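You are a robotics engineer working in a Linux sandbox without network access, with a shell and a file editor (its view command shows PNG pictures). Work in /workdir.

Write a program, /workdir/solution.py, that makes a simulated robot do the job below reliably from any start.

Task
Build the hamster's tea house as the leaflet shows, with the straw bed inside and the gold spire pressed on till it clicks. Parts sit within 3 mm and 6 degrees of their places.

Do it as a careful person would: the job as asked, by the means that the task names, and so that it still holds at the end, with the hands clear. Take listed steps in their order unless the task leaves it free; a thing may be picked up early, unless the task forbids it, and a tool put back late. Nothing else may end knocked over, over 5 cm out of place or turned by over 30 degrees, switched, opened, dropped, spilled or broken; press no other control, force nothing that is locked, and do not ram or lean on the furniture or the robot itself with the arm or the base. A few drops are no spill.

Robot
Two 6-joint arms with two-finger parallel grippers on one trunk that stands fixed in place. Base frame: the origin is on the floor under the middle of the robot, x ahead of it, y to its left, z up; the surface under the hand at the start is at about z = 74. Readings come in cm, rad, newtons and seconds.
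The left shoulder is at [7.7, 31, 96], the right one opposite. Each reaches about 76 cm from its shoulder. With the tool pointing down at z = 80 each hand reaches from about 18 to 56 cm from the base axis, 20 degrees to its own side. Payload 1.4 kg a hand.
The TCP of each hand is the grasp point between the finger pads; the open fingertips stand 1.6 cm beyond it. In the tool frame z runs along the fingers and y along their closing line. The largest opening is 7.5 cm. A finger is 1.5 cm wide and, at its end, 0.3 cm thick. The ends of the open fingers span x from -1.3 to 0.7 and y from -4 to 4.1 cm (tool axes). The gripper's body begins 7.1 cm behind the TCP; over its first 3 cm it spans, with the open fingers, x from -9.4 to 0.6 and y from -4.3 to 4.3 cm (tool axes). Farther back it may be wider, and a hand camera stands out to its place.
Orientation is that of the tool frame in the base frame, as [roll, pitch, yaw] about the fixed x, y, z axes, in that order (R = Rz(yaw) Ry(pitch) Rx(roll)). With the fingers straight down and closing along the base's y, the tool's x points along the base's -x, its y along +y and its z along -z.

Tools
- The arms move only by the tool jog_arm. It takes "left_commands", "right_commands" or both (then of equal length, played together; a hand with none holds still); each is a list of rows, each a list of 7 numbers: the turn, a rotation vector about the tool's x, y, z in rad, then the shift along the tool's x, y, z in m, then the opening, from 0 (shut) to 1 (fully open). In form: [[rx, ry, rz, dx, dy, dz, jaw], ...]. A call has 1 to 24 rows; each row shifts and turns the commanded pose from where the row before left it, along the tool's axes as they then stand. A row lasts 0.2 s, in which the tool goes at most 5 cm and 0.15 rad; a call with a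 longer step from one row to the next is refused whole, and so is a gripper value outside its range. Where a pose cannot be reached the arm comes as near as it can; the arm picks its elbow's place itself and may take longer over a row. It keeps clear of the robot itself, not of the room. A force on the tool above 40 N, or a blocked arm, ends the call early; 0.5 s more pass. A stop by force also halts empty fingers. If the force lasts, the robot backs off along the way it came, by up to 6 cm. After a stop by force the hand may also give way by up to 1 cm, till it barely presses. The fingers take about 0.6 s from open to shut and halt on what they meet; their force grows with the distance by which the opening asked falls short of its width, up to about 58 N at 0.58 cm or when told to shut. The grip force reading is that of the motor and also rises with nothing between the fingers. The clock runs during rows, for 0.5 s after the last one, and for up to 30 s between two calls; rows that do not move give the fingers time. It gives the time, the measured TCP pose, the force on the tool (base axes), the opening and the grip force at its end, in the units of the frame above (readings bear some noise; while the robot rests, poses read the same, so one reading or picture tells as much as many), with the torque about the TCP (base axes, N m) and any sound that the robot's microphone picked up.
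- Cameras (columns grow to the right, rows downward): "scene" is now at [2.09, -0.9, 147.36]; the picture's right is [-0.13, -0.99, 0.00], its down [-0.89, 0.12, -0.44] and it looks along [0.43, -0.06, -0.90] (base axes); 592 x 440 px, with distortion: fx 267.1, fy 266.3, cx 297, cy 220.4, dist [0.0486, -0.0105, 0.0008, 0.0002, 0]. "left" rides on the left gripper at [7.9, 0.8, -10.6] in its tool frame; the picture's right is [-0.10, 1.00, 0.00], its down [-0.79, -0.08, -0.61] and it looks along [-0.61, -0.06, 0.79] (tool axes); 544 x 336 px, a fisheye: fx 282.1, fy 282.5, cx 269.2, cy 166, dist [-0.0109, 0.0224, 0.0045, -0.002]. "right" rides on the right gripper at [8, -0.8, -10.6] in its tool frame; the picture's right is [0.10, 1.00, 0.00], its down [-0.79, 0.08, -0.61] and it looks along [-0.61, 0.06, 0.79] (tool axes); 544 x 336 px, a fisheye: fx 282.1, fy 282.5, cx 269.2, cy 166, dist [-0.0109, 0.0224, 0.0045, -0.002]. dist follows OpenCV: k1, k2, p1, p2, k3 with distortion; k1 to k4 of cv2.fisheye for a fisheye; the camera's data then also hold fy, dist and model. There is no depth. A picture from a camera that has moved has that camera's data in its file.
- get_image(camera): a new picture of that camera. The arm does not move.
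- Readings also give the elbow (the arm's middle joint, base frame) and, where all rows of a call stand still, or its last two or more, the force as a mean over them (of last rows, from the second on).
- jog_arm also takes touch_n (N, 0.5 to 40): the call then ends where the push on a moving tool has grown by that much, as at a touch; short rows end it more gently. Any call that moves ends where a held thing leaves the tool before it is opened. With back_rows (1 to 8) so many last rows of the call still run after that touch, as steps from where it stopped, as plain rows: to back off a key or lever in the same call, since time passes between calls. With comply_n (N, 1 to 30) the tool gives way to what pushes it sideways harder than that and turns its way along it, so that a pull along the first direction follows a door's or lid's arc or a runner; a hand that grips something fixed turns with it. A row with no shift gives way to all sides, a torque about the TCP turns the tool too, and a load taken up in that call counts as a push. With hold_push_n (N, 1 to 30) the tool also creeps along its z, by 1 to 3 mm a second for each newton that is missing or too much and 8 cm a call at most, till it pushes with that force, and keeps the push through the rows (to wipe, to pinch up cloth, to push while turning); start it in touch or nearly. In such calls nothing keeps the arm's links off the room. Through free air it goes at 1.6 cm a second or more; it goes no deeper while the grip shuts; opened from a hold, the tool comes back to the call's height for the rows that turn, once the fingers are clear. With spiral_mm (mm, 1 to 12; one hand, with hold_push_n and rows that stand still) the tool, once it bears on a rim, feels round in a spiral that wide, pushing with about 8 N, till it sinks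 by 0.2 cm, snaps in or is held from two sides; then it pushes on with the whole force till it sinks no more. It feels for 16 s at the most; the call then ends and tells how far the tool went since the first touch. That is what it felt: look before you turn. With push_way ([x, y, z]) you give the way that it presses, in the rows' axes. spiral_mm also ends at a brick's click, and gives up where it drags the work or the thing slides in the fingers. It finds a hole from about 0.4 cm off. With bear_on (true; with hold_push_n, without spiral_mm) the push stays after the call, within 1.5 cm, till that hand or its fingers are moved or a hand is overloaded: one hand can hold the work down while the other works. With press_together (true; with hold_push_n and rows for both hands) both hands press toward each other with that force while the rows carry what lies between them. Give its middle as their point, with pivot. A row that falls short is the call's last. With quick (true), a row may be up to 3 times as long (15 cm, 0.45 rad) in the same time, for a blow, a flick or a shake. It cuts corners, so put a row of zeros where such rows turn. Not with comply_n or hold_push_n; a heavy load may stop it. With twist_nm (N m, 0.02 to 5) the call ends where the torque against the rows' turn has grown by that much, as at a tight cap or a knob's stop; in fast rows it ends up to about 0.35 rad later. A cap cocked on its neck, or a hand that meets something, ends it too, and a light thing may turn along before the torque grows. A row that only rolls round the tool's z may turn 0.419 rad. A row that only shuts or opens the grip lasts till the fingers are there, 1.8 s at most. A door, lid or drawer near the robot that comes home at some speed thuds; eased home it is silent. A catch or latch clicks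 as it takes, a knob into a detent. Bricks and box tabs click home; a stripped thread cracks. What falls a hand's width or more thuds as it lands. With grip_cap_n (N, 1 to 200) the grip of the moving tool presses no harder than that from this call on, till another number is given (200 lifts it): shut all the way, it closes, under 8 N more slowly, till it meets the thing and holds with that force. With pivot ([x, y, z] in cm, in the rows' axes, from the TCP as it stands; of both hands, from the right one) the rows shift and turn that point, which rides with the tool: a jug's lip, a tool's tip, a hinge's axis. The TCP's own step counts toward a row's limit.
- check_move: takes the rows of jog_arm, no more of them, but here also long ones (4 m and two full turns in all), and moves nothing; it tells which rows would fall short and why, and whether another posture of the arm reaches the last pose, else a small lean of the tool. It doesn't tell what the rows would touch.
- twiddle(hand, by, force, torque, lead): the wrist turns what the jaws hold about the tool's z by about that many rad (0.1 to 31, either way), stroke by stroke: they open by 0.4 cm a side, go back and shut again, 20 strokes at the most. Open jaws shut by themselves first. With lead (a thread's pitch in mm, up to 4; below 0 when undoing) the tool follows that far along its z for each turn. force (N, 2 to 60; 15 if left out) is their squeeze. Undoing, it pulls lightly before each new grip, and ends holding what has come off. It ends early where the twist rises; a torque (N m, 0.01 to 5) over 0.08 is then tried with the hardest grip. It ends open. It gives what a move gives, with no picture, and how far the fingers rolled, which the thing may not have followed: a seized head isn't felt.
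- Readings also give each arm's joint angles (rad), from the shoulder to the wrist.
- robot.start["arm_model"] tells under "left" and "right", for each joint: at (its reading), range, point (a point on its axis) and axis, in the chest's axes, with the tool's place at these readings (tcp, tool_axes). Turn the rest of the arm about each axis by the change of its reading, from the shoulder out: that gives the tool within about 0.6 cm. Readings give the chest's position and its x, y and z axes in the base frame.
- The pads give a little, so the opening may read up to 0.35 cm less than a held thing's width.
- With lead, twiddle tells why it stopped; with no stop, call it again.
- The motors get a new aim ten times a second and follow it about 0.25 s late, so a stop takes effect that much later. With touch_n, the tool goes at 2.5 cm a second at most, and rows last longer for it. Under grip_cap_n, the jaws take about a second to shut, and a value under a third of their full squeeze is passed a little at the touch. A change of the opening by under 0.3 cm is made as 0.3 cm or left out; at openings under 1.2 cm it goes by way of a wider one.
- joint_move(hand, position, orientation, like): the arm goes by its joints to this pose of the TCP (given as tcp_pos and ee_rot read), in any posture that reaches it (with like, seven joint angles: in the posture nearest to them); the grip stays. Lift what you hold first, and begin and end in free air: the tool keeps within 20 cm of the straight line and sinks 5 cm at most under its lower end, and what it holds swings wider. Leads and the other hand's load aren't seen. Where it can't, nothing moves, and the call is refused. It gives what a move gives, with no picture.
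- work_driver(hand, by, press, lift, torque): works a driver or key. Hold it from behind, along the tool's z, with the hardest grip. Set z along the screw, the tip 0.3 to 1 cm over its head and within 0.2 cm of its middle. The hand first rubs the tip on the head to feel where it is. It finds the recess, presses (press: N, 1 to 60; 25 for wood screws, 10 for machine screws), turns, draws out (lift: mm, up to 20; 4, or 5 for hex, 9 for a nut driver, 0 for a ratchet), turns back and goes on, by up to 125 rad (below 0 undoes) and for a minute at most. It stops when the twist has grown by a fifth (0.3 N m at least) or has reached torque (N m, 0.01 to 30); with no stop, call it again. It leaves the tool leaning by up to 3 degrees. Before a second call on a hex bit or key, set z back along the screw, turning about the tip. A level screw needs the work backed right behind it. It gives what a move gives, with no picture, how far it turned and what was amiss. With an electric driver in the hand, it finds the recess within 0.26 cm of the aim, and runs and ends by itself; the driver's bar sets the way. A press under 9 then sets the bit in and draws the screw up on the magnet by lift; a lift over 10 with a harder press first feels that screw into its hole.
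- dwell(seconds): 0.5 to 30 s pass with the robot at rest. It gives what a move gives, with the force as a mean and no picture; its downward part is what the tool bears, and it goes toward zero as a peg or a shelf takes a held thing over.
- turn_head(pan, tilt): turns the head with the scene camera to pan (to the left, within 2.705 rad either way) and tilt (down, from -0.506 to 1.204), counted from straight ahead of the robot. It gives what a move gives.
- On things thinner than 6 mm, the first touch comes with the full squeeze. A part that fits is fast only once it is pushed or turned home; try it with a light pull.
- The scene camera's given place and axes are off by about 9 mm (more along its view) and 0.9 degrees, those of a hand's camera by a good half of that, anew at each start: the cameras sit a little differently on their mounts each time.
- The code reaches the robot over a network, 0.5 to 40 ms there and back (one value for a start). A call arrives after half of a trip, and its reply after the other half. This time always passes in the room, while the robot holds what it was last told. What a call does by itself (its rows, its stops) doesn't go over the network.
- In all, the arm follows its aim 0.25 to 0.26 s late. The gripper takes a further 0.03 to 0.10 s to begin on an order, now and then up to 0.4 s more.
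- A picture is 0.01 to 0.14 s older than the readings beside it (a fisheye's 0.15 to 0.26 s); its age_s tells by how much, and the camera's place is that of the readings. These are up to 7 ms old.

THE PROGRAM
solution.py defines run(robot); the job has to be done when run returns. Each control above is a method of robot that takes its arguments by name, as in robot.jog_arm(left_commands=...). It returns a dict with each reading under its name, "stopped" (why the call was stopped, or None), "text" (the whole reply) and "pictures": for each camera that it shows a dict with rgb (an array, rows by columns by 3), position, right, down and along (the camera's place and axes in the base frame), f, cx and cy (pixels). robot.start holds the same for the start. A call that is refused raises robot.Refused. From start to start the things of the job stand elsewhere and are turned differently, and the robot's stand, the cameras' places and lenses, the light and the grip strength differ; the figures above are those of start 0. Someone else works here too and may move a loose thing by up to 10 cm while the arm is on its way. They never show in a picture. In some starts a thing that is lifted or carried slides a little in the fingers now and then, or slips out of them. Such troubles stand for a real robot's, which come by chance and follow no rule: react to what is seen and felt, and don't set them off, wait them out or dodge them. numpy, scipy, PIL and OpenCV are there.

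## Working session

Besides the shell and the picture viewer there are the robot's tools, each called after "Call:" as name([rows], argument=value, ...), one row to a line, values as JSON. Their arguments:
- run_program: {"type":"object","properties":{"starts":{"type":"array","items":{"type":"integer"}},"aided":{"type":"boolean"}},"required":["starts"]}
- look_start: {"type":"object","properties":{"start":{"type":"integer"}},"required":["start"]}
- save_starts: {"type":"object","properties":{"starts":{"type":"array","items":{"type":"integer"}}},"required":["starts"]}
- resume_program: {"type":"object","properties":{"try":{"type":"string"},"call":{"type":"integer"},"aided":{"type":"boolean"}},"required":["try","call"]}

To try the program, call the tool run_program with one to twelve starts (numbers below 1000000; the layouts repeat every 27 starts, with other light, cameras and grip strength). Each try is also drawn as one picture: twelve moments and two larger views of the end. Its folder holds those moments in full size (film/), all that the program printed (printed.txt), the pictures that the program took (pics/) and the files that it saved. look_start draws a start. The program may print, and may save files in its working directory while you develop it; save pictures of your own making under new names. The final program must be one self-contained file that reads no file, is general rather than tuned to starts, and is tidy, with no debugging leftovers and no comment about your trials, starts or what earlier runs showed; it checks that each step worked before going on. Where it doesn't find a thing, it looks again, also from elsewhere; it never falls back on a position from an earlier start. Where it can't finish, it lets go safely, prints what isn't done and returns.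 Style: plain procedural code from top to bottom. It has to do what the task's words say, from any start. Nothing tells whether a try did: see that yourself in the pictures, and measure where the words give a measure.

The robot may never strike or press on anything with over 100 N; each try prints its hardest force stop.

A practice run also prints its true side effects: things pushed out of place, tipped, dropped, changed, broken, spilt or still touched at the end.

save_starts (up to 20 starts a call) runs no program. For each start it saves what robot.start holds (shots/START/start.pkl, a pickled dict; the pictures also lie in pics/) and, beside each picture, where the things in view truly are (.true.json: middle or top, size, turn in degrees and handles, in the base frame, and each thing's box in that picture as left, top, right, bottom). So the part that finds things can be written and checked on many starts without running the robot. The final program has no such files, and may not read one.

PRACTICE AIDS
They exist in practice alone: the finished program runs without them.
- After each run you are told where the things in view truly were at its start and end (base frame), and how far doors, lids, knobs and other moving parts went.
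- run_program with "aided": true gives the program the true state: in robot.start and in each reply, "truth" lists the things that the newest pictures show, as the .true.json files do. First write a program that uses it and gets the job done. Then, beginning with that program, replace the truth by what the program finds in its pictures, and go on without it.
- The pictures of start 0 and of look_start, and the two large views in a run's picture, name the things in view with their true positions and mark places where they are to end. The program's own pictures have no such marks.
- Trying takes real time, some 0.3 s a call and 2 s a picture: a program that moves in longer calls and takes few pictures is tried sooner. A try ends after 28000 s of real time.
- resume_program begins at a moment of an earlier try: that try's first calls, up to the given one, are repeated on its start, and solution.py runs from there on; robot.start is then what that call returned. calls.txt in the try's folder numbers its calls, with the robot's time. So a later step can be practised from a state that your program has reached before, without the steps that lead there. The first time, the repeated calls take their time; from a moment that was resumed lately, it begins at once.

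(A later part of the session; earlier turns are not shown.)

```bash
cd /workdir && cat src/p4_arm.py src/p5_plan.py
```

```text
# ---------------------------------------------------------------- where the hands truly are

FRICTION = np.array([10, 24, 19, 18, 16, 16]) * 1e-3  # how far a joint trails its command
PLAY = np.array([3.5, 3, 3, 1, 1, 1]) * 1e-3  # how far a link trails its motor
# An arm's faults: joint offsets, the place of its foot, the tool's turn and shift, and the sag of four joints.
FAULTS = np.r_[[0.04] * 6, [1.5] * 3, [0.01] * 3, [0.3] * 3, [0.015] * 4]
DRIFT = np.r_[[0.003] * 6, [0.04] * 3, [0.002] * 3, [0.03] * 3, [0] * 4]


class Trouble(Exception):
    """A step has not worked."""


def read_pose(reply, name):
    return Rotation.from_euler('xyz', reply[name + '_ee_rot']).as_matrix(), np.array(reply[name + '_tcp_pos'], float)


def camera_pose(picture):
    axes = np.array([picture['right'], picture['down'], picture['along']]).T
    return Rotation.from_matrix(axes).as_matrix(), np.array(picture['position'], float)


def new_arm(start, name, side):
    foot = np.array([6, 30 * side, 96.0])
    R, t = read_pose(start, name)
    q = inverse(R, t - foot)[0]
    tool = node()
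    return dict(name=name, side=side, foot=foot, q=q, motor=q, aim=(R, t - foot), push=np.zeros(6), jaw=1.0, held=None,
                lag=np.array([FRICTION, FRICTION]), fault=np.zeros(19), doubt=np.diag(FAULTS ** 2), tool=tool, seen_at=q,
                eye=node(*chain(undo((R, t)), camera_pose(start['pictures'][name])), parent=tool),
                fingers=[node(model=m, parent=tool) for m in FINGERS],
                body=[node(model=m, parent=tool) for m in KNUCKLES + [PALM]])


def other(arm):
    return S['arms'][arm is S['arms'][0]]


def bending(q, fault):
    fore = np.sin(q[1] + q[2] - CRANK)
    pitch = q[1] + q[2] + q[3]
    levers = [np.sin(q[1]) + 0.7 * fore, fore, np.sin(pitch), np.sin(q[4]) * np.cos(pitch)]
    return fault[:6] + np.r_[0, fault[15:] * levers, 0]


def tool_pose(arm, q, fault=None):
    """The tool's pose in the board's frame at these joint readings."""
    fault = arm['fault'] if fault is None else fault
    R, t = forward(q + bending(q, fault))
    return R @ rotm(fault[9:12]), arm['foot'] + fault[6:9] + t + R @ fault[12:15]


def joints_for(arm, pose):
    """The joint readings that put the tool in a pose, and the room (about cm) that is left to the arm's limits."""
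    fault = arm['fault']
    R = pose[0] @ rotm(-fault[9:12])
    bent, stretch = inverse(R, pose[1] - R @ fault[12:15] - arm['foot'] - fault[6:9])
    q = bent - bending(bent - bending(bent, fault), fault)
    return q, min(stretch, 20 * (q - Q_LOW).min(), 20 * (Q_HIGH - q).min())


def difference(goal, pose, point=np.zeros(3)):
    """The shift of a point of the tool, and the turn, that lead from a pose to the goal."""
    return np.r_[goal[1] - pose[1] + (goal[0] - pose[0]) @ point, rotv(goal[0] @ pose[0].T)]


def learn(arm):
    """Takes the tool's pose, as just fitted to a picture, into the estimate of the arm's faults (a Kalman step)."""
    q, fault = arm['q'], arm['fault']
    pose = tool_pose(arm, q)
    slopes = np.array([difference(tool_pose(arm, q, fault + 1e-4 * axis), pose) for axis in np.eye(19)]).T * 1e4
    doubt = arm['doubt'] + np.diag(DRIFT ** 2) * np.clip(np.abs(q - arm['seen_at']).max() * 5, 0.3, 1.5)
    gain = doubt @ slopes.T @ np.linalg.inv(slopes @ doubt @ slopes.T + np.diag([1e-4] * 3 + [1e-7] * 3))
    for _ in range(2):
        arm['fault'] = arm['fault'] + gain @ difference(world(arm['tool']), tool_pose(arm, q))
    arm['doubt'], arm['seen_at'] = doubt - gain @ slopes @ doubt, q


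def take_readings(reply):
    S['reply'] = reply
    for arm in S['arms']:
        R, t = read_pose(reply, arm['name'])
        arm['motor'] = inverse(R, t - arm['foot'])[0]
        arm['q'] = np.clip(arm['q'], arm['motor'] - PLAY, arm['motor'] + PLAY)
        arm['tool']['R'], arm['tool']['t'] = tool_pose(arm, arm['q'])
        arm['gap'] = reply[arm['name'] + '_finger_gap']
        for piece, side in zip(arm['fingers'] + arm['body'], SIGNS * 2):
            piece['t'] = side * arm['gap'] / 2 * Y


# ---------------------------------------------------------------- moving the arms

def anchor(arm):
    """Sets the commanded pose to where the arm is. After that it is known, as rows only ever add to it."""
    R, t = arm['aim'] = forward(arm['motor'])
    arm['push'] = np.zeros(6)
    try:
        take_readings(S['robot'].joint_move(hand=arm['name'], position=(t + arm['foot']).tolist(),
                                            orientation=Rotation.from_matrix(R).as_euler('xyz').tolist(),
                                            like=list(S['reply'][arm['name'] + '_joint angles'])))
        arm['anchored'] = True
    except S['robot'].Refused:
        arm['anchored'] = False


def command(arm, targets, **options):
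    """Sends joint targets, a row or more for each. Tells whether they were all played."""
    rows = []
    R0, t0 = arm['aim']
    for q in targets:
        R, t = forward(np.clip(q, Q_LOW, Q_HIGH))
        turn = rotv(R0.T @ R)
        count = int(max(np.linalg.norm(turn) / 0.145, np.linalg.norm(t - t0) / 4.8)) + 1
        for k in range(count):
            shift = (R0 @ rotm(turn * k / count)).T @ (t - t0) / count
            rows.append([*(turn / count).tolist(), *(shift / 100).tolist(), float(arm['jaw'])])
        R0, t0 = R, t
    for first in range(0, len(rows), 24):
        reply = S['robot'].jog_arm(**{arm['name'] + '_commands': rows[first:first + 24]}, **options)
        take_readings(reply)
        S['heard'] += reply['text']
        if reply['stopped'] or 'out of reach' in reply['text']:
            log('STOP', arm['name'], reply['stopped'], [l for l in reply['text'].split('\n') if 'reach' in l])  #D
            anchor(arm)
            return False
    arm['aim'] = R0, t0
    return True


def lag_for(arm, step):
    return np.sign(step) * np.where(step > 0, arm['lag'][1], arm['lag'][0])


def follow(arm, path):
    """Runs through a path of joint readings, each joint led by as much as it trails."""
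    targets, last, lead, run_up = [], arm['q'], np.zeros(6), np.zeros(6)
    for q in path:
        step = q - last
        run_up = np.where(step * run_up > 0, run_up + step, step)
        lead = np.where(np.abs(run_up) > 2e-3, lag_for(arm, step), 0)
        targets.append(q + lead)
        last = q
    if not command(arm, targets + targets[-1:] * 2):
        return False
    for j in np.flatnonzero(np.abs(run_up) > 0.03):
        way = int(run_up[j] > 0)
        trailed = (targets[-1][j] - arm['q'][j]) * np.sign(run_up[j])
        arm['lag'][way, j] += 0.4 * (np.clip(trailed, 0.3 * FRICTION[j], 1.7 * FRICTION[j]) - arm['lag'][way, j])
    arm['push'] = np.zeros(6)
    log(arm['name'], 'follow', len(path), 'dq', ((arm['q'] - path[-1]) * 1e3).round(), 't', arm['tool']['t'].round(2))  #D
    return True


def rest(arm, rows=2):
    """Takes the strain off the joints, so that they stand still."""
    arm['push'] = np.zeros(6)
    return command(arm, [arm['motor']] * rows)


def set_jaws(arm, opening, **options):
    arm['jaw'] = min(opening / 7.5, 1.0)
    arm['push'] = np.zeros(6)
    command(arm, [arm['motor']] * 5, **options)


def joint_step(arm, goal, point, slack):
    """The step of as few and as light joints as will bring a point of the tool within slack of the goal.
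    Slack is sideways (cm), along the shoulder's arc (cm of height), in lean and in yaw (degrees)."""
    pose = tool_pose(arm, arm['q'])
    slopes = np.array([difference(tool_pose(arm, arm['q'] + 1e-4 * axis), pose, point) for axis in np.eye(6)]).T * 1e4
    scale = np.diag([slack[0], slack[0], 0, *np.radians([slack[2], slack[2], slack[3]])])
    scale[:, 2] = slopes[:, 1] / slopes[2, 1] * slack[1]
    slopes, miss = np.linalg.solve(scale, slopes), np.linalg.solve(scale, difference(goal, pose, point))
    step = np.zeros(6)
    if np.abs(miss).max() > 1:
        for joints in ([3, 4], [3, 4, 5], [1, 3, 4, 5], [0, 1, 3, 4, 5], [1, 2, 3, 4, 5], [0, 1, 2, 3, 4, 5]):
            step[:] = 0
            step[joints] = np.linalg.lstsq(slopes[:, joints], miss, rcond=None)[0]
            if np.abs(miss - slopes @ step).max() < 0.75:
                break
        effect = np.abs(slopes * step).max(0)
        step[effect < min(0.4, effect.max())] = 0
    log('    miss', miss.round(1), 'step', (step * 1e3).round(), 'push', (arm['push'] * 1e3).round())  #D
    return step


def nudge(arm, step, hardest):
    """Commands a small step. A joint that friction has held back gets pushed a little harder each time."""
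    way = np.sign(step)
    push = np.where(way == np.sign(arm['push']), np.abs(arm['push']) + 2e-3, 0.8 * np.abs(lag_for(arm, step)))
    arm['push'] = way * np.minimum(push, hardest * FRICTION)
    if not command(arm, [np.where(way == 0, arm['motor'], arm['q'] + step + arm['push'])] * 2):
        raise Trouble('the arm was stopped')


def trim(arm, goal, point, slack, tries=30):
    """Brings a point of the tool to rest within slack of the goal, in free air."""
    for _ in range(tries):
        step = joint_step(arm, goal, point, slack)
        if not step.any() and not arm['push'].any():
            return True
        nudge(arm, step, 2.2)
    rest(arm)
    return False


# ---------------------------------------------------------------- keeping clear

def balls(arm, q):
    """Middles and radii of balls that cover the arm and its camera; the last four cover the hand."""
    shoulder, elbow, pitch_joint, yaw_joint, t, wrist, R = links(q + bending(q, arm['fault']))
    middles = [*np.linspace(shoulder, elbow, 4), *np.linspace(elbow, pitch_joint, 5)[1:], yaw_joint,
               yaw_joint + 6.5 * wrist[:, 0], t + R @ (arm['eye']['t'] + [0.7, 0, -0.9]), t + R @ [3.5, 0, -12.3],
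               *(t + np.array([[-4.4, 0, -12], [-4, 0, -6.5], [-1.5, 0, -3], [0, 0, 0]]) @ R.T)]
    radii = [4.5] * 8 + [4, 4, 2, 1.5, 4, 7, 5, 4]
    return np.array(middles) + arm['foot'] + arm['fault'][6:9], np.array(radii)


def hand_points(arm, q, opening):
    """Points on the hand and balls round the arm, each with the berth that it needs."""
    finger = FINGER_SKIN + opening / 2 * Y
    points = np.vstack([finger, finger * [1, -1, 1], PALM_SKIN])
    R, t = tool_pose(arm, q)
    middles, radii = balls(arm, q)
    return np.vstack([points @ R.T + t, middles[4:-4]]), np.r_[np.clip(-0.08 * points[:, 2], 0, 0.6), radii[4:-4]]


def clearance(points, berth, things):
    least = 3.0
    for thing in things:
        R, t = world(thing)
        model, local = thing['model'], (points - t) @ R
        near = np.maximum(model['lo'].min(0) - local, local - model['hi'].max(0)).max(1) < berth + least
        if near.any():
            least = min(least, (outside(model, local[near]) - berth[near]).min())
    return least


def arms_apart(arm, q, other_q=None):
    (a, ra), (b, rb) = balls(arm, q), balls(other(arm), other(arm)['q'] if other_q is None else other_q)
    return (cdist(a, b) - ra[:, None] - rb).min()


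def obstacles(*but):
    return [thing for thing in S['things'] + S['room'] if not any(thing is b for b in but)]


def room_at(arm, q, opening, things):
    """The clearance of the hand, and of what it holds, from these things."""
    points, berth = hand_points(arm, q, opening)
    if arm['held'] is not None:
        R, t = chain(tool_pose(arm, q), chain(undo(world(arm['tool'])), world(arm['held'])))
        load = arm['held']['kind']['skin'] @ R.T + t
        points, berth = np.vstack([points, load]), np.r_[berth, np.zeros(len(load))]
    return clearance(points, berth, things)


def paced(path, speed):
    """Spreads rows over a path of joint readings, `speed` cm to a row and slower at both ends."""
    path = np.array(path)
    poses = [forward(q) for q in path]
    lengths = [max(np.linalg.norm(b[1] - a[1]), 30 * np.linalg.norm(rotv(b[0] @ a[0].T)), 1e-6) for a, b in zip(poses, poses[1:])]
    along = np.r_[0, np.cumsum(lengths)]
    marks = [along[-1]]
    while marks[-1] > 0:
        marks.append(marks[-1] - min(speed, 0.5 * len(marks), 0.7 + 0.6 * marks[-1]))
    return [np.array([np.interp(mark, along, column) for column in path.T]) for mark in marks[-2::-1]]


def straight(arm, start, end):
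    """Joint readings along the straight line between two poses of the tool."""
    turn = rotv(end[0] @ start[0].T)
    count = int(np.linalg.norm(end[1] - start[1])) + 2
    return [joints_for(arm, (rotm(turn * k) @ start[0], start[1] + (end[1] - start[1]) * k))[0] for k in np.linspace(0, 1, count)]


def glide(arm, goal, speed=1.5):
    if not follow(arm, paced(straight(arm, world(arm['tool']), goal), speed)):
        raise Trouble('the arm was stopped')


def raised(arm, pose, height):
    """Joint readings from a pose up to a height. Where the arm is too short for that, the tool leans outward."""
    path, lean = [], 0.0
    out = unit((pose[1] - arm['foot'] - arm['fault'][6:9]) * [1, 1, 0])
    for z in np.linspace(pose[1][2], max(height, pose[1][2]), int(max(height - pose[1][2], 0) / 1.5) + 2):
        while True:
            q, spare = joints_for(arm, (rotm(np.cross(out, Z) * lean) @ pose[0], np.r_[pose[1][:2], z]))
            if spare > 0.6 or lean > 0.7 or not path:
                break
            lean += 0.04
        path.append(np.clip(q, Q_LOW + 0.03, Q_HIGH - 0.03))
    return path


def route(arm, goal):
    """A path to the goal: up, across at the least height that clears everything well, and down."""
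    start, things = world(arm['tool']), obstacles(arm['held'])
    near = np.linalg.norm(goal[1][:2] - start[1][:2]) < 4 and degrees_between(goal[0][:, 0], start[0][:, 0]) < 20
    things += [] if near else [node(model=LOW_AIR)]
    best, lowest = (-9, None), min(start[1][2], goal[1][2])
    for height in np.arange(lowest, 38, 2.0):
        up, down = raised(arm, start, height), raised(arm, goal, height)[::-1]
        across = list(np.linspace(up[-1], down[0], int(np.abs(down[0] - up[-1]).max() / 0.05) + 2))
        room = 2.0
        for q in across[::-1]:
            room = min(room, room_at(arm, q, max(arm['gap'], 7.5 * arm['jaw']), things))
            if room <= best[0]:
                break
        if room > best[0]:
            best = room, up + across + down
        if room >= 2:
            break
    if best[0] < 0.7:
        raise Trouble('there is no free way for the %s hand' % arm['name'])
    return best[1]


LOW_AIR = shape([(box(-22, 22, -55, 50, -2, 3.5), ANY)])  # loose parts may lie anywhere in here


def parked(arm):
    return DOWN, arm['foot'] + arm['fault'][6:9] + [20, 15 * arm['side'], 3]


def travel(arm, goal):
    """Takes the tool to a pose in free air; the other arm makes way if it has to."""
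    for _ in range(3):
        path = route(arm, goal)
        if min(arms_apart(arm, q) for q in path) < min(4, arms_apart(arm, arm['q']) - 0.5):
            follow(other(arm), paced(route(other(arm), parked(other(arm))), 3.5))
        if follow(arm, paced(path, 3.5)):
            if not arm['anchored']:
                anchor(arm)
            return
    raise Trouble('the %s arm was stopped on its way' % arm['name'])


# ---------------------------------------------------------------- choosing grips and viewpoints

def strain(arm, pose, lifts):
    """How awkward it is for the arm to work at a pose and at these heights over it."""
    spare = 9.0
    for height in lifts:
        q, room = joints_for(arm, lifted(pose, height))
        spare = min(spare, room)
        if spare < 0.9:
            return np.inf
    lean = degrees_between(pose[0][:, 2], -Z)
    return (max(lean - 15, 0) / 25) ** 2 + max(3 - spare, 0) ** 2 / 3 + 0.1 * q[4] ** 2 + 0.05 * q[5] ** 2 + max(pose[0][2, 0], -0.2)


def grip_room(arm, pose, openings, things, lifts):
    room = 3.0
    for height, opening in [(0, openings[0])] + [(height, openings[1]) for height in lifts]:
        room = min(room, clearance(*hand_points(arm, joints_for(arm, lifted(pose, height))[0], opening), things))
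        if room < 0.1:
            break
    return room


def grip_options(arms, part, seats):
    """Each way (cost first) to hold the part such that an arm reaches both where it lies and one of the seats."""
    sort, here, options = part['kind'], world(part), []
    for rank, (point, axis, width) in enumerate(sort['grips']):
        for closing in (axis, -axis):
            for angle in np.radians(np.arange(-90, 91, 7.5)):
                along = rotm(closing * angle) @ -Z
                R = np.array([np.cross(closing, along), closing, along]).T
                if (here[0] @ along)[2] > -0.35:
                    continue
                for arm in arms:
                    first = strain(arm, chain(here, (R, point)), (0, 4))
                    for seat in seats if first < np.inf else []:
                        cost = first + strain(arm, chain(seat, (R, point)), (0, sort['depth'] + 2.5))
                        if cost < np.inf:
                            options.append((cost + sort['dislikes'][rank], arm, R, point, width, seat))
    return sorted(options, key=lambda option: option[0])


def plan_grip(arms, part, seats, worst=np.inf):
    """The best grip with room for the fingers at both ends: `hold` is the tool's pose in the part's frame."""
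    sort, best, around = part['kind'], None, obstacles(part)
    for cost, arm, R, point, width, seat in grip_options(arms, part, seats):
        if cost >= worst:
            break
        for bite in sort['bites']:
            hold = R, point - (FINGER_END - bite) * R[:, 2]
            there = grip_room(arm, chain(seat, hold), (width + 0.7, width + 1.2), around + [node(*seat, sort['model'])], (0, 1.5, 3, 5))
            for slack in (2.2, 1.2) if there > 0.1 else ():
                opening = min(width + slack, 7.5)
                here = grip_room(arm, chain(world(part), hold), (width + 0.7, opening), around + [part], (0, 1.5, 3, 5, 8))
                total = cost + 1.5 * (1 - bite / sort['bites'][0]) + 0.7 * (2.2 - slack) + 8 * max(0.3 - min(here, there), 0)
                if here > 0.1 and total < worst:
                    worst = total
                    best = dict(arm=arm, hold=hold, point=point, width=width, opening=opening, seat=seat, cost=total)
    return best


def looking_at(arm, point, distance, heading, slope):
    """The tool's pose in which its camera sees a point, just clear of the fingertips, from this direction."""
    sight = unit(arm['eye']['R'] @ [0, -0.27, 1])
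    R = rz(heading) @ ry(slope - np.arctan2(sight[2], -sight[0])) @ DOWN
    return R, point - R @ (arm['eye']['t'] + distance * sight)


def viewpoint(arm, points, things, distances, slopes, across=None, other_q=None):
    """A pose from which the hand's camera sees the points well, if need be from across another line of sight."""
    middle, here, options = points.mean(0), world(arm['tool']), []
    for heading in np.radians(np.arange(-135, 136, 15)):
        for slope in np.radians(slopes):
            for distance in distances:
                pose = looking_at(arm, middle, distance, heading, slope)
                q, spare = joints_for(arm, pose)
                if spare > 1.5 and (other_q is None or min(arms_apart(arm, q, o) for o in other_q) > 6):
                    cost = 0.02 * distance + 0.05 * q[5] ** 2 + 0.003 * np.linalg.norm(pose[1] - here[1])
                    cost += 0.3 * abs(slope - np.radians(slopes[0]))
                    cost += 0 if across is None else np.cos(heading - np.arctan2(across[1], across[0])) ** 2
                    options.append((cost, pose, q))
    best, least = None, np.inf
    for cost, pose, q in sorted(options, key=lambda option: option[0]):
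        if cost >= least:
            break
        eye = pose[1] + pose[0] @ arm['eye']['t']
        distance = np.linalg.norm(points - eye, axis=1)
        cost += 1.5 * np.mean(cast(things, eye, (points - eye) / distance[:, None])[0] < distance - 0.5)
        if cost < least and room_at(arm, q, 7.5, obstacles() + [node(model=LOW_AIR)]) > 2.2:
            best, least = pose, cost
    return best
```

```bash
cd /workdir && cat lab.py show.py tl.py an8.py fake.py tri.py; ls runs runs/007*/pics | head -60
```

```text
from show import *
exec(''.join(open(f).read() for f in('head.py','kin2.py','vis.py','par.py','mod.py')))
from tri import mount
np.set_printoptions(precision=3,suppress=True,linewidth=170)
def mkview(P,F,gap=7.5,gain=(1,1,1)):
    v=node(np.array([P['right'],P['down'],P['along']]).T,P['position']-np.array([F[0],F[1],75.7]))
    v['R']=Rot.from_matrix(v['R']).as_matrix(); v['lens']=P; v['rgb']=(P['rgb']*np.array(gain)).astype('f4'); v['maps']=colour_maps(v['rgb']); v['read']=(v['R'].copy(),v['t'].copy())
    if P['cam']!='scene':
        R,t=mount(P['cam']); s=1 if P['cam']=='left' else -1
        v['hand']=node(R.T,-R.T@t,shape(hand_pieces(G,gap,s)),v); v['palm']=node(model=shape(palm_pieces(gap,s)),parent=v['hand']); v['gap']=gap
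    return v
def draw(v,things,wanted,sc=2,lines=None,crop=None):
    im=cv2.resize(v['lens']['rgb'][...,::-1],None,fx=sc,fy=sc,interpolation=cv2.INTER_CUBIC)
    L=outline(v,things,wanted,3) if lines is None else lines
    for i,p in enumerate((L['pixel']+.5)*sc-.5):
        c=(255,255,0) if lines is None else ((0,255,0) if L['met'][i] else (255,0,255) if L['clear'][i] else (255,100,0))
        cv2.circle(im,(int(round(p[0]*16)),int(round(p[1]*16))),12,c,-1,cv2.LINE_AA,4)
    if v['lens']['cam']!='scene': im=im[::-1,::-1].copy()
    if crop: im=im[int(crop[1]*sc):int(crop[3]*sc),int(crop[0]*sc):int(crop[2]*sc)]
    return im
MAKE=dict(floor=floor_pieces,board=board_pieces,post=post_pieces,long=lambda g:wall_pieces(g,'wl'),short=lambda g:wall_pieces(g,'ws'),rail=rail_pieces,wide=wide_pieces,storey=storey_pieces,top=top_pieces,spire=spire_pieces,bed=bed_pieces)
def mk(kind,t=(0,0,0),R=None,parent=None):
    n=node(R,t,shape(MAKE[kind](G)),parent); n['make']=MAKE[kind]; return n
def pts(make,g): return np.vstack([c for c,_ in make(g)])
def bundle(jobs,free,keys,reach=4,sig=.3,spacing=3):
    allth={id(t):t for j in jobs for t in j[1]}.values()
    L=gather(jobs,free,reach,spacing); cols=np.zeros((len(L['job']),len(keys)))
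    cache={}
    for j,(v,things,wanted) in enumerate(jobs):
        for k,th in enumerate(things):
            m=(L['job']==j)&(L['number']==k)
            if not m.any(): continue
            if id(th['make']) not in cache:
                p0=pts(th['make'],G); cache[id(th['make'])]=[(pts(th['make'],{**G,key:G[key]+.01})-p0)/.01 for key in keys]
            e=th['model']['edges'][L['edge'][m]]; s=L['share'][m][:,None]; R=world(th)[0]
            for c,d in enumerate(cache[id(th['make'])]):
                if not d.any(): continue
                D=(d[e[:,0]]*(1-s)+d[e[:,1]]*s)@R.T
                cols[m,c]=((project(v,L['point'][m]+1e-3*D)-L['pixel'][m])*L['normal'][m]).sum(1)*1e3*sig
    L['slopes']=np.hstack([L['slopes'],cols])
    start=np.concatenate([t['step'] for t in free]+[np.zeros(len(keys))])
    step,firm=settle(L,start,np.zeros_like(start),(reach/2,reach/3,reach/3,reach/4))
    for k,t in enumerate(free): set_step(t,(start+step)[6*k:6*k+6])
    sd=np.sqrt(np.diag(np.linalg.inv(firm)))[6*len(free):]*sig
    for c,key in enumerate(keys): G[key]+=step[6*len(free)+c]*sig
    sh={}
    for th in allth:
        if 'make' in th:
            if id(th['make']) not in sh: sh[id(th['make'])]=shape(th['make'](G))
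            th['model']=sh[id(th['make'])]
    print('met',L['met'][L['clear']].mean().round(3),'rms',L['miss'][L['met']].std().round(3))
    return dict(zip(keys,sd)),L
def saveG(): open('par.py','w').write('G = '+repr({k:round(float(v),3) for k,v in G.items()})+'\n')
import pickle,cv2,numpy as np,sys,json,glob
def pic(run,n):
    f=glob.glob(f'runs/{run}*/pics/{int(n):03d}_*.png')[0]
    P=json.load(open(f[:-3]+'json')); P={k:(np.array(v) if isinstance(v,list) else v) for k,v in P.items()}
    P['rgb']=cv2.imread(f)[...,::-1].copy(); P['cam']=f.split('_')[-1][:-4]; return P
def grid(ims,nc,out='v/a.png'):
    H=max(i.shape[0] for i in ims); W=max(i.shape[1] for i in ims)
    ims=[np.pad(i,((0,H-i.shape[0]),(0,W-i.shape[1]),(0,0))) for i in ims]
    while len(ims)%nc: ims.append(np.zeros_like(ims[0]))
    cv2.imwrite(out,np.vstack([np.hstack(ims[i:i+nc]) for i in range(0,len(ims),nc)]))
if __name__=='__main__':
    # show.py run scale ncols n[:x0,y0,x1,y1 in the turned picture] ...
    run=sys.argv[1]; sc=float(sys.argv[2]); nc=int(sys.argv[3]); ims=[]
    for a in sys.argv[4:]:
        n,*c=a.split(':'); P=pic(run,n); im=P['rgb'][...,::-1]
        if P['cam']!='scene': im=im[::-1,::-1]
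        if c: x0,y0,x1,y1=map(int,c[0].split(',')); im=im[y0:y1,x0:x1]
        im=cv2.resize(im,None,fx=sc,fy=sc,interpolation=cv2.INTER_CUBIC)
        cv2.putText(im,n,(5,20),0,0.6,(0,255,255),2); ims.append(im)
    grid(ims,nc)
import json,glob,pickle
def things(s):
    out={}
    for c in ['scene','left','right']:
        for t in json.load(open(f'shots/{s}/pics/000_{c}.true.json'))['things']:
            out[(t['name'],tuple(t['centre']))]=t
    return list(out.values())
if __name__=='__main__':
  for s in range(30):
    d=pickle.load(open(f'shots/{s}/start.pkl','rb'))
    print('---',s,d['left_tcp_pos'],d['right_tcp_pos'],d['head pan, tilt'],d['pictures']['scene']['position'])
    print('; '.join(f"{t['name'].split()[0][:5]}-{t['name'].split()[-1][:4]} {t['centre']} y{t['yaw']:.0f}"+(f" t{t['tilt']}" if t['tilt'] else '') for t in sorted(things(s),key=lambda t:t['name'])))
from lab import *
import pickle
from tl import things
def floor_of(s):
    T=things(s)
    for t in T:
        if 'floor' in t['name']: return t['centre'][:2]
    for t in T:
        if 'doorway' in t['name']: return [round(t['centre'][0]+.8,1),round(t['centre'][1]-21.5,1)]
    for t in T:
        if 'paper' in t['name']: return [round(t['centre'][0]-5.2,1),round(t['centre'][1]-30,1)]
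    p=[t['centre'] for t in T if 'railing' in t['name']]
    return [round(max(c[0] for c in p)+2.5,1),round(p[0][1]+32.5,1)]
if __name__=='__main__':
  ims=[]
  for s in range(40):
    st=pickle.load(open(f'shots/{s}/start.pkl','rb')); out=''
    for c in ('scene','left','right'):
        rgb=st['pictures'][c]['rgb'].astype('f4'); m=colour_maps(rgb); g=rgb[m[GREEN]>.9]
        if len(g)>300:
            med=np.median(g,0); out+=' | %s G %3d warm %.2f blue %.2f'%(c[0],med[1],np.log((med[0]+8)/(med[1]+8)),np.log((med[2]+8)/(med[1]+8)))
    if s%2==0: print(s,floor_of(s),out)
    if s<27:
        P=st['pictures']['scene']; P['cam']='scene'; v=mkview(P,floor_of(s))
        X,Y=np.meshgrid(np.arange(42,-24,-.3),np.arange(52,-52,-.3),indexing='ij')
        ims.append(lookup(P['rgb'],project(v,np.stack([X,Y,0*X],-1)))[...,::-1].copy()); cv2.putText(ims[-1],str(s),(3,20),0,.7,(0,255,255),2)
  grid(ims,5)
import pickle,sys,numpy as np,runpy
from kin import *
class Fake:
    class Refused(Exception): pass
    def __init__(s,n):
        s.start=pickle.load(open(f'shots/{n}/start.pkl','rb')); s.A={h:arm_from(s.start,h) for h in('left','right')}
        s.q={h:s.A[h]['at'].copy() for h in s.A}; s.c={h:fk(s.A[h],s.q[h]) for h in s.A}
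    def rep(s):
        r=dict(s.start); r['text']=''
        for h in s.A:
            p,R=s.c[h]; s.q[h]=ik(s.A[h],p,R,s.q[h])[0]
            r[h+'_tcp_pos']=p.tolist(); r[h+'_ee_rot']=Rot.from_matrix(R).as_euler('xyz').tolist(); r[h+'_joint angles']=np.insert(s.q[h],2,0).tolist()
        return r
    def joint_move(s,hand,position,orientation,**k): s.c[hand]=(np.array(position),Rot.from_euler('xyz',orientation).as_matrix()); return s.rep()
    def jog_arm(s,**k):
        for h in s.A:
            for r in k.get(h+'_commands',[]):
                p,R=s.c[h]; s.c[h]=(p+R@np.array(r[3:6])*100,R@rotm(np.array(r[:3]))); s.q[h]=ik(s.A[h],*s.c[h],s.q[h])[0]
        return s.rep()
    def get_image(s,camera): return s.rep()
runpy.run_path('solution.py')['run'](Fake(int(sys.argv[1])))
from show import *
exec(open('head.py').read()+open('kin2.py').read()+open('vis.py').read())
def mount(h):
    s=1 if h=='left' else -1
    a=np.array([-.609,-.060*s,.791]); a/=np.linalg.norm(a); r=np.array([-.098*s,.995,0]); r-=a*(r@a); r/=np.linalg.norm(r)
    return np.array([r,np.cross(a,r),a]).T,np.array([7.95,.81*s,-10.58])
if __name__=='__main__':
  for h in('left','right'):
    M=[];T=[]
    for s in range(40):
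        st=pickle.load(open(f'shots/{s}/start.pkl','rb')); P=st['pictures'][h]; R2=Rot.from_euler('xyz',st[h+'_ee_rot']).as_matrix()
        M.append(R2.T@np.array([P['right'],P['down'],P['along']]).T); T.append(R2.T@(P['position']-st[h+'_tcp_pos']))
        if s<40 and h=='left': print(P['f'],P['rgb'].shape[0],end='; ')
    print(np.mean(M,0).round(4),np.mean(T,0).round(3),np.std(T,0).round(3))
  P=pic('007',104); v=node(*mount('left')); v['lens']=P
  for sg,L in ((-1,[((349,185.5),(323,189)),((343,173),(317,177)),((390,81),(353,80)),((397,63),(358,62)),((439,66),(408,62)),((432,80),(405,76))]),(1,[((204,199),(231,197)),((207,187),(233,185)),((160,94),(202,90)),((96,66),(134,57)),((115,105),(149,97))])):
    for a,b in L:
        d1,d2=rays_of(v,np.array([543.5,335.5])-np.array([a,b]))
        s=np.linalg.lstsq(np.array([d1,-d2]).T,[0,sg*1.5,0],rcond=None)[0]; X=v['t']+d1*s[0]; print(a,(X-[0,sg*3.75,0]).round(2))
runs:
002_start1
004_start1
005_start1
006_start0
007_start0
008_start0
009_start0
009_start1
009_start3
010_start0

runs/007_start0/pics:
000_left.json
000_left.png
000_right.json
000_right.png
000_scene.json
000_scene.png
007_right.json
007_right.png
011_right.json
011_right.png
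016_right.json
016_right.png
021_right.json
021_right.png
026_right.json
026_right.png
031_right.json
031_right.png
036_right.json
036_right.png
040_right.json
040_right.png
045_right.json
045_right.png
050_right.json
050_right.png
055_right.json
055_right.png
060_right.json
060_right.png
065_right.json
065_right.png
071_right.json
071_right.png
076_right.json
076_right.png
081_right.json
081_right.png
086_right.json
086_right.png
091_right.json
091_right.png
096_right.json
096_right.png
104_left.json
104_left.png
109_left.json
```

View /workdir/start0/pics/000_scene.png

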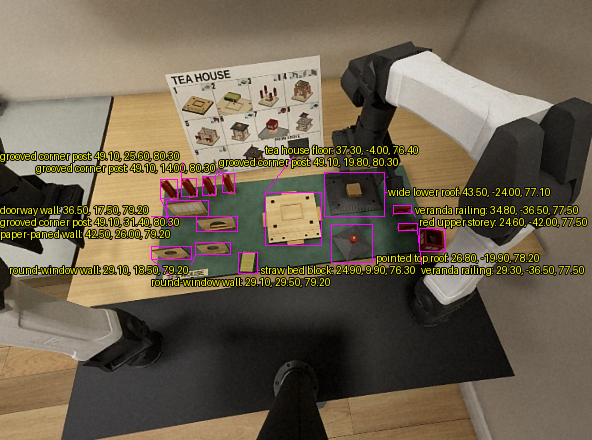

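```bash
cd /workdir && ls runs/007*/pics/*.png | sed 's/.*\///' | tr '\n' ' '; python3 show.py 007 0.7 4 7 11 16 21 26 31 36 40 45 50 55 60 65 71 76 81 86 91 96 104; python3 tl.py | head -8
```

```text
000_left.png 000_right.png 000_scene.png 007_right.png 011_right.png 016_right.png 021_right.png 026_right.png 031_right.png 036_right.png 040_right.png 045_right.png 050_right.png 055_right.png 060_right.png 065_right.png 071_right.png 076_right.png 081_right.png 086_right.png 091_right.png 096_right.png 104_left.png 109_left.png 113_left.png 118_left.png 122_left.png 127_left.png 132_left.png 136_left.png 140_left.png 142_left.png 144_left.png 146_left.png 150_left.png --- 0 [26.96, 45.36, 96.69] [33.95, -20.09, 97.15] [-0.133, 1.117] [  2.09  -0.9  147.36]
doorw-wall [36.5, 17.5, 79.2] y-90; gold-spir [51.9, -37.3, 76.4] y-98 t90; groov-post [49.1, 14.0, 80.3] y-90; groov-post [49.1, 19.8, 80.3] y-90; groov-post [49.1, 25.6, 80.3] y-90; groov-post [49.1, 31.4, 80.3] y-90; paper-wall [42.5, 26.0, 79.2] y-90; point-roof [26.8, -19.9, 78.2] y111; red-stor [24.6, -42.0, 77.5] y163; round-wall [29.1, 18.5, 79.2] y-90; round-wall [29.1, 29.5, 79.2] y-90; straw-bloc [24.9, 9.9, 76.3] y-11; tea-floo [37.3, -4.0, 76.4] y-90; veran-rail [34.8, -36.5, 77.5] y-90; veran-rail [29.3, -36.5, 77.5] y-90; wide-roof [43.5, -24.0, 77.1] y-90
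--- 1 [23.55, 49.56, 96.92] [28.56, -42.97, 96.75] [0.197, 1.182] [  1.5    1.22 146.95]
doorw-wall [41.5, 22.5, 79.2] y-90; gold-spir [29.8, -29.6, 76.4] y2 t90; groov-post [54.1, 19.0, 80.3] y-90; groov-post [54.1, 24.8, 80.3] y-90; groov-post [54.1, 30.6, 80.3] y-90; groov-post [54.1, 36.4, 80.3] y-90; paper-wall [47.5, 31.0, 79.2] y-90; point-roof [32.3, -15.8, 78.2] y-175; red-stor [47.3, -39.2, 77.1] y33 t25; round-wall [34.1, 23.5, 79.2] y-90; round-wall [34.1, 34.5, 79.2] y-90; straw-bloc [28.7, 34.6, 76.3] y100; veran-rail [39.8, -31.5, 77.5] y-90; veran-rail [34.3, -31.5, 77.5] y-90; wide-roof [48.5, -19.0, 77.1] y-90
--- 2 [24.03, 49.3, 96.87] [31.49, -10.91, 97.21] [0.162, 0.829] [  4.07   1.42 149.61]
doorw-wall [51.5, 27.5, 79.2] y-90; gold-spir [40.7, -1.1, 76.4] y-2 t90; groov-post [64.1, 24.0, 80.3] y-90; groov-post [64.1, 29.8, 80.3] y-90; groov-post [64.1, 35.6, 80.3] y-90; groov-post [64.1, 41.4, 80.3] y-90; paper-wall [57.5, 36.0, 79.2] y-90; point-roof [40.7, -16.7, 78.2] y86; red-stor [57.5, -34.7, 76.9] y-117 t23; round-wall [44.1, 28.5, 79.2] y-90; round-wall [44.1, 39.5, 79.2] y-90; straw-bloc [36.7, 12.5, 76.0] y-103 t34; tea-floo [52.3, 6.0, 76.4] y-90; veran-rail [49.8, -26.5, 77.5] y-90; veran-rail [44.3, -26.5, 77.5] y-90; wide-roof [58.5, -14.0, 77.1] y-90
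--- 3 [25.82, 46.84, 96.84] [30.91, -12.76, 97.18] [-0.051, 0.981] [  3.19  -0.39 148.35]
doorw-wall [46.5, 22.5, 79.2] y-90; gold-spir [49.8, -31.5, 76.4] y-72 t90; groov-post [59.1, 19.0, 80.3] y-90; groov-post [59.1, 24.8, 80.3] y-90; groov-post [59.1, 30.6, 80.3] y-90; groov-post [59.1, 36.4, 80.3] y-90; paper-wall [52.5, 31.0, 79.2] y-90; point-roof [35.2, -17.4, 78.2] y-180; red-stor [42.5, -40.0, 76.9] y-72 t37; round-wall [39.1, 23.5, 79.2] y-90; round-wall [39.1, 34.5, 79.2] y-90; straw-bloc [31.1, 2.4, 75.8] y-162 t24; tea-floo [47.3, 1.0, 76.4] y-90; veran-rail [44.8, -31.5, 77.5] y-90; veran-rail [39.3, -31.5, 77.5] y-90; wide-roof [53.5, -19.0, 77.1] y-90Traceback (most recent call last):
  File "/workdir/tl.py", line 12, in <module>
    print('; '.join(f"{t['name'].split()[0][:5]}-{t['name'].split()[-1][:4]} {t['centre']} y{t['yaw']:.0f}"+(f" t{t['tilt']}" if t['tilt'] else '') for t in sorted(things(s),key=lambda t:t['name'])))
    ~~~~~^^^^^^^^^^^^^^^^^^^^^^^^^^^^^^^^^^^^^^^^^^^^^^^^^^^^^^^^^^^^^^^^^^^^^^^^^^^^^^^^^^^^^^^^^^^^^^^^^^^^^^^^^^^^^^^^^^^^^^^^^^^^^^^^^^^^^^^^^^^^^^^^^^^^^^^^^^^^^^^^^^^^^^^^^^^^^^^^^^^^^^^^^^^^^^
BrokenPipeError: [Errno 32] Broken pipe
```

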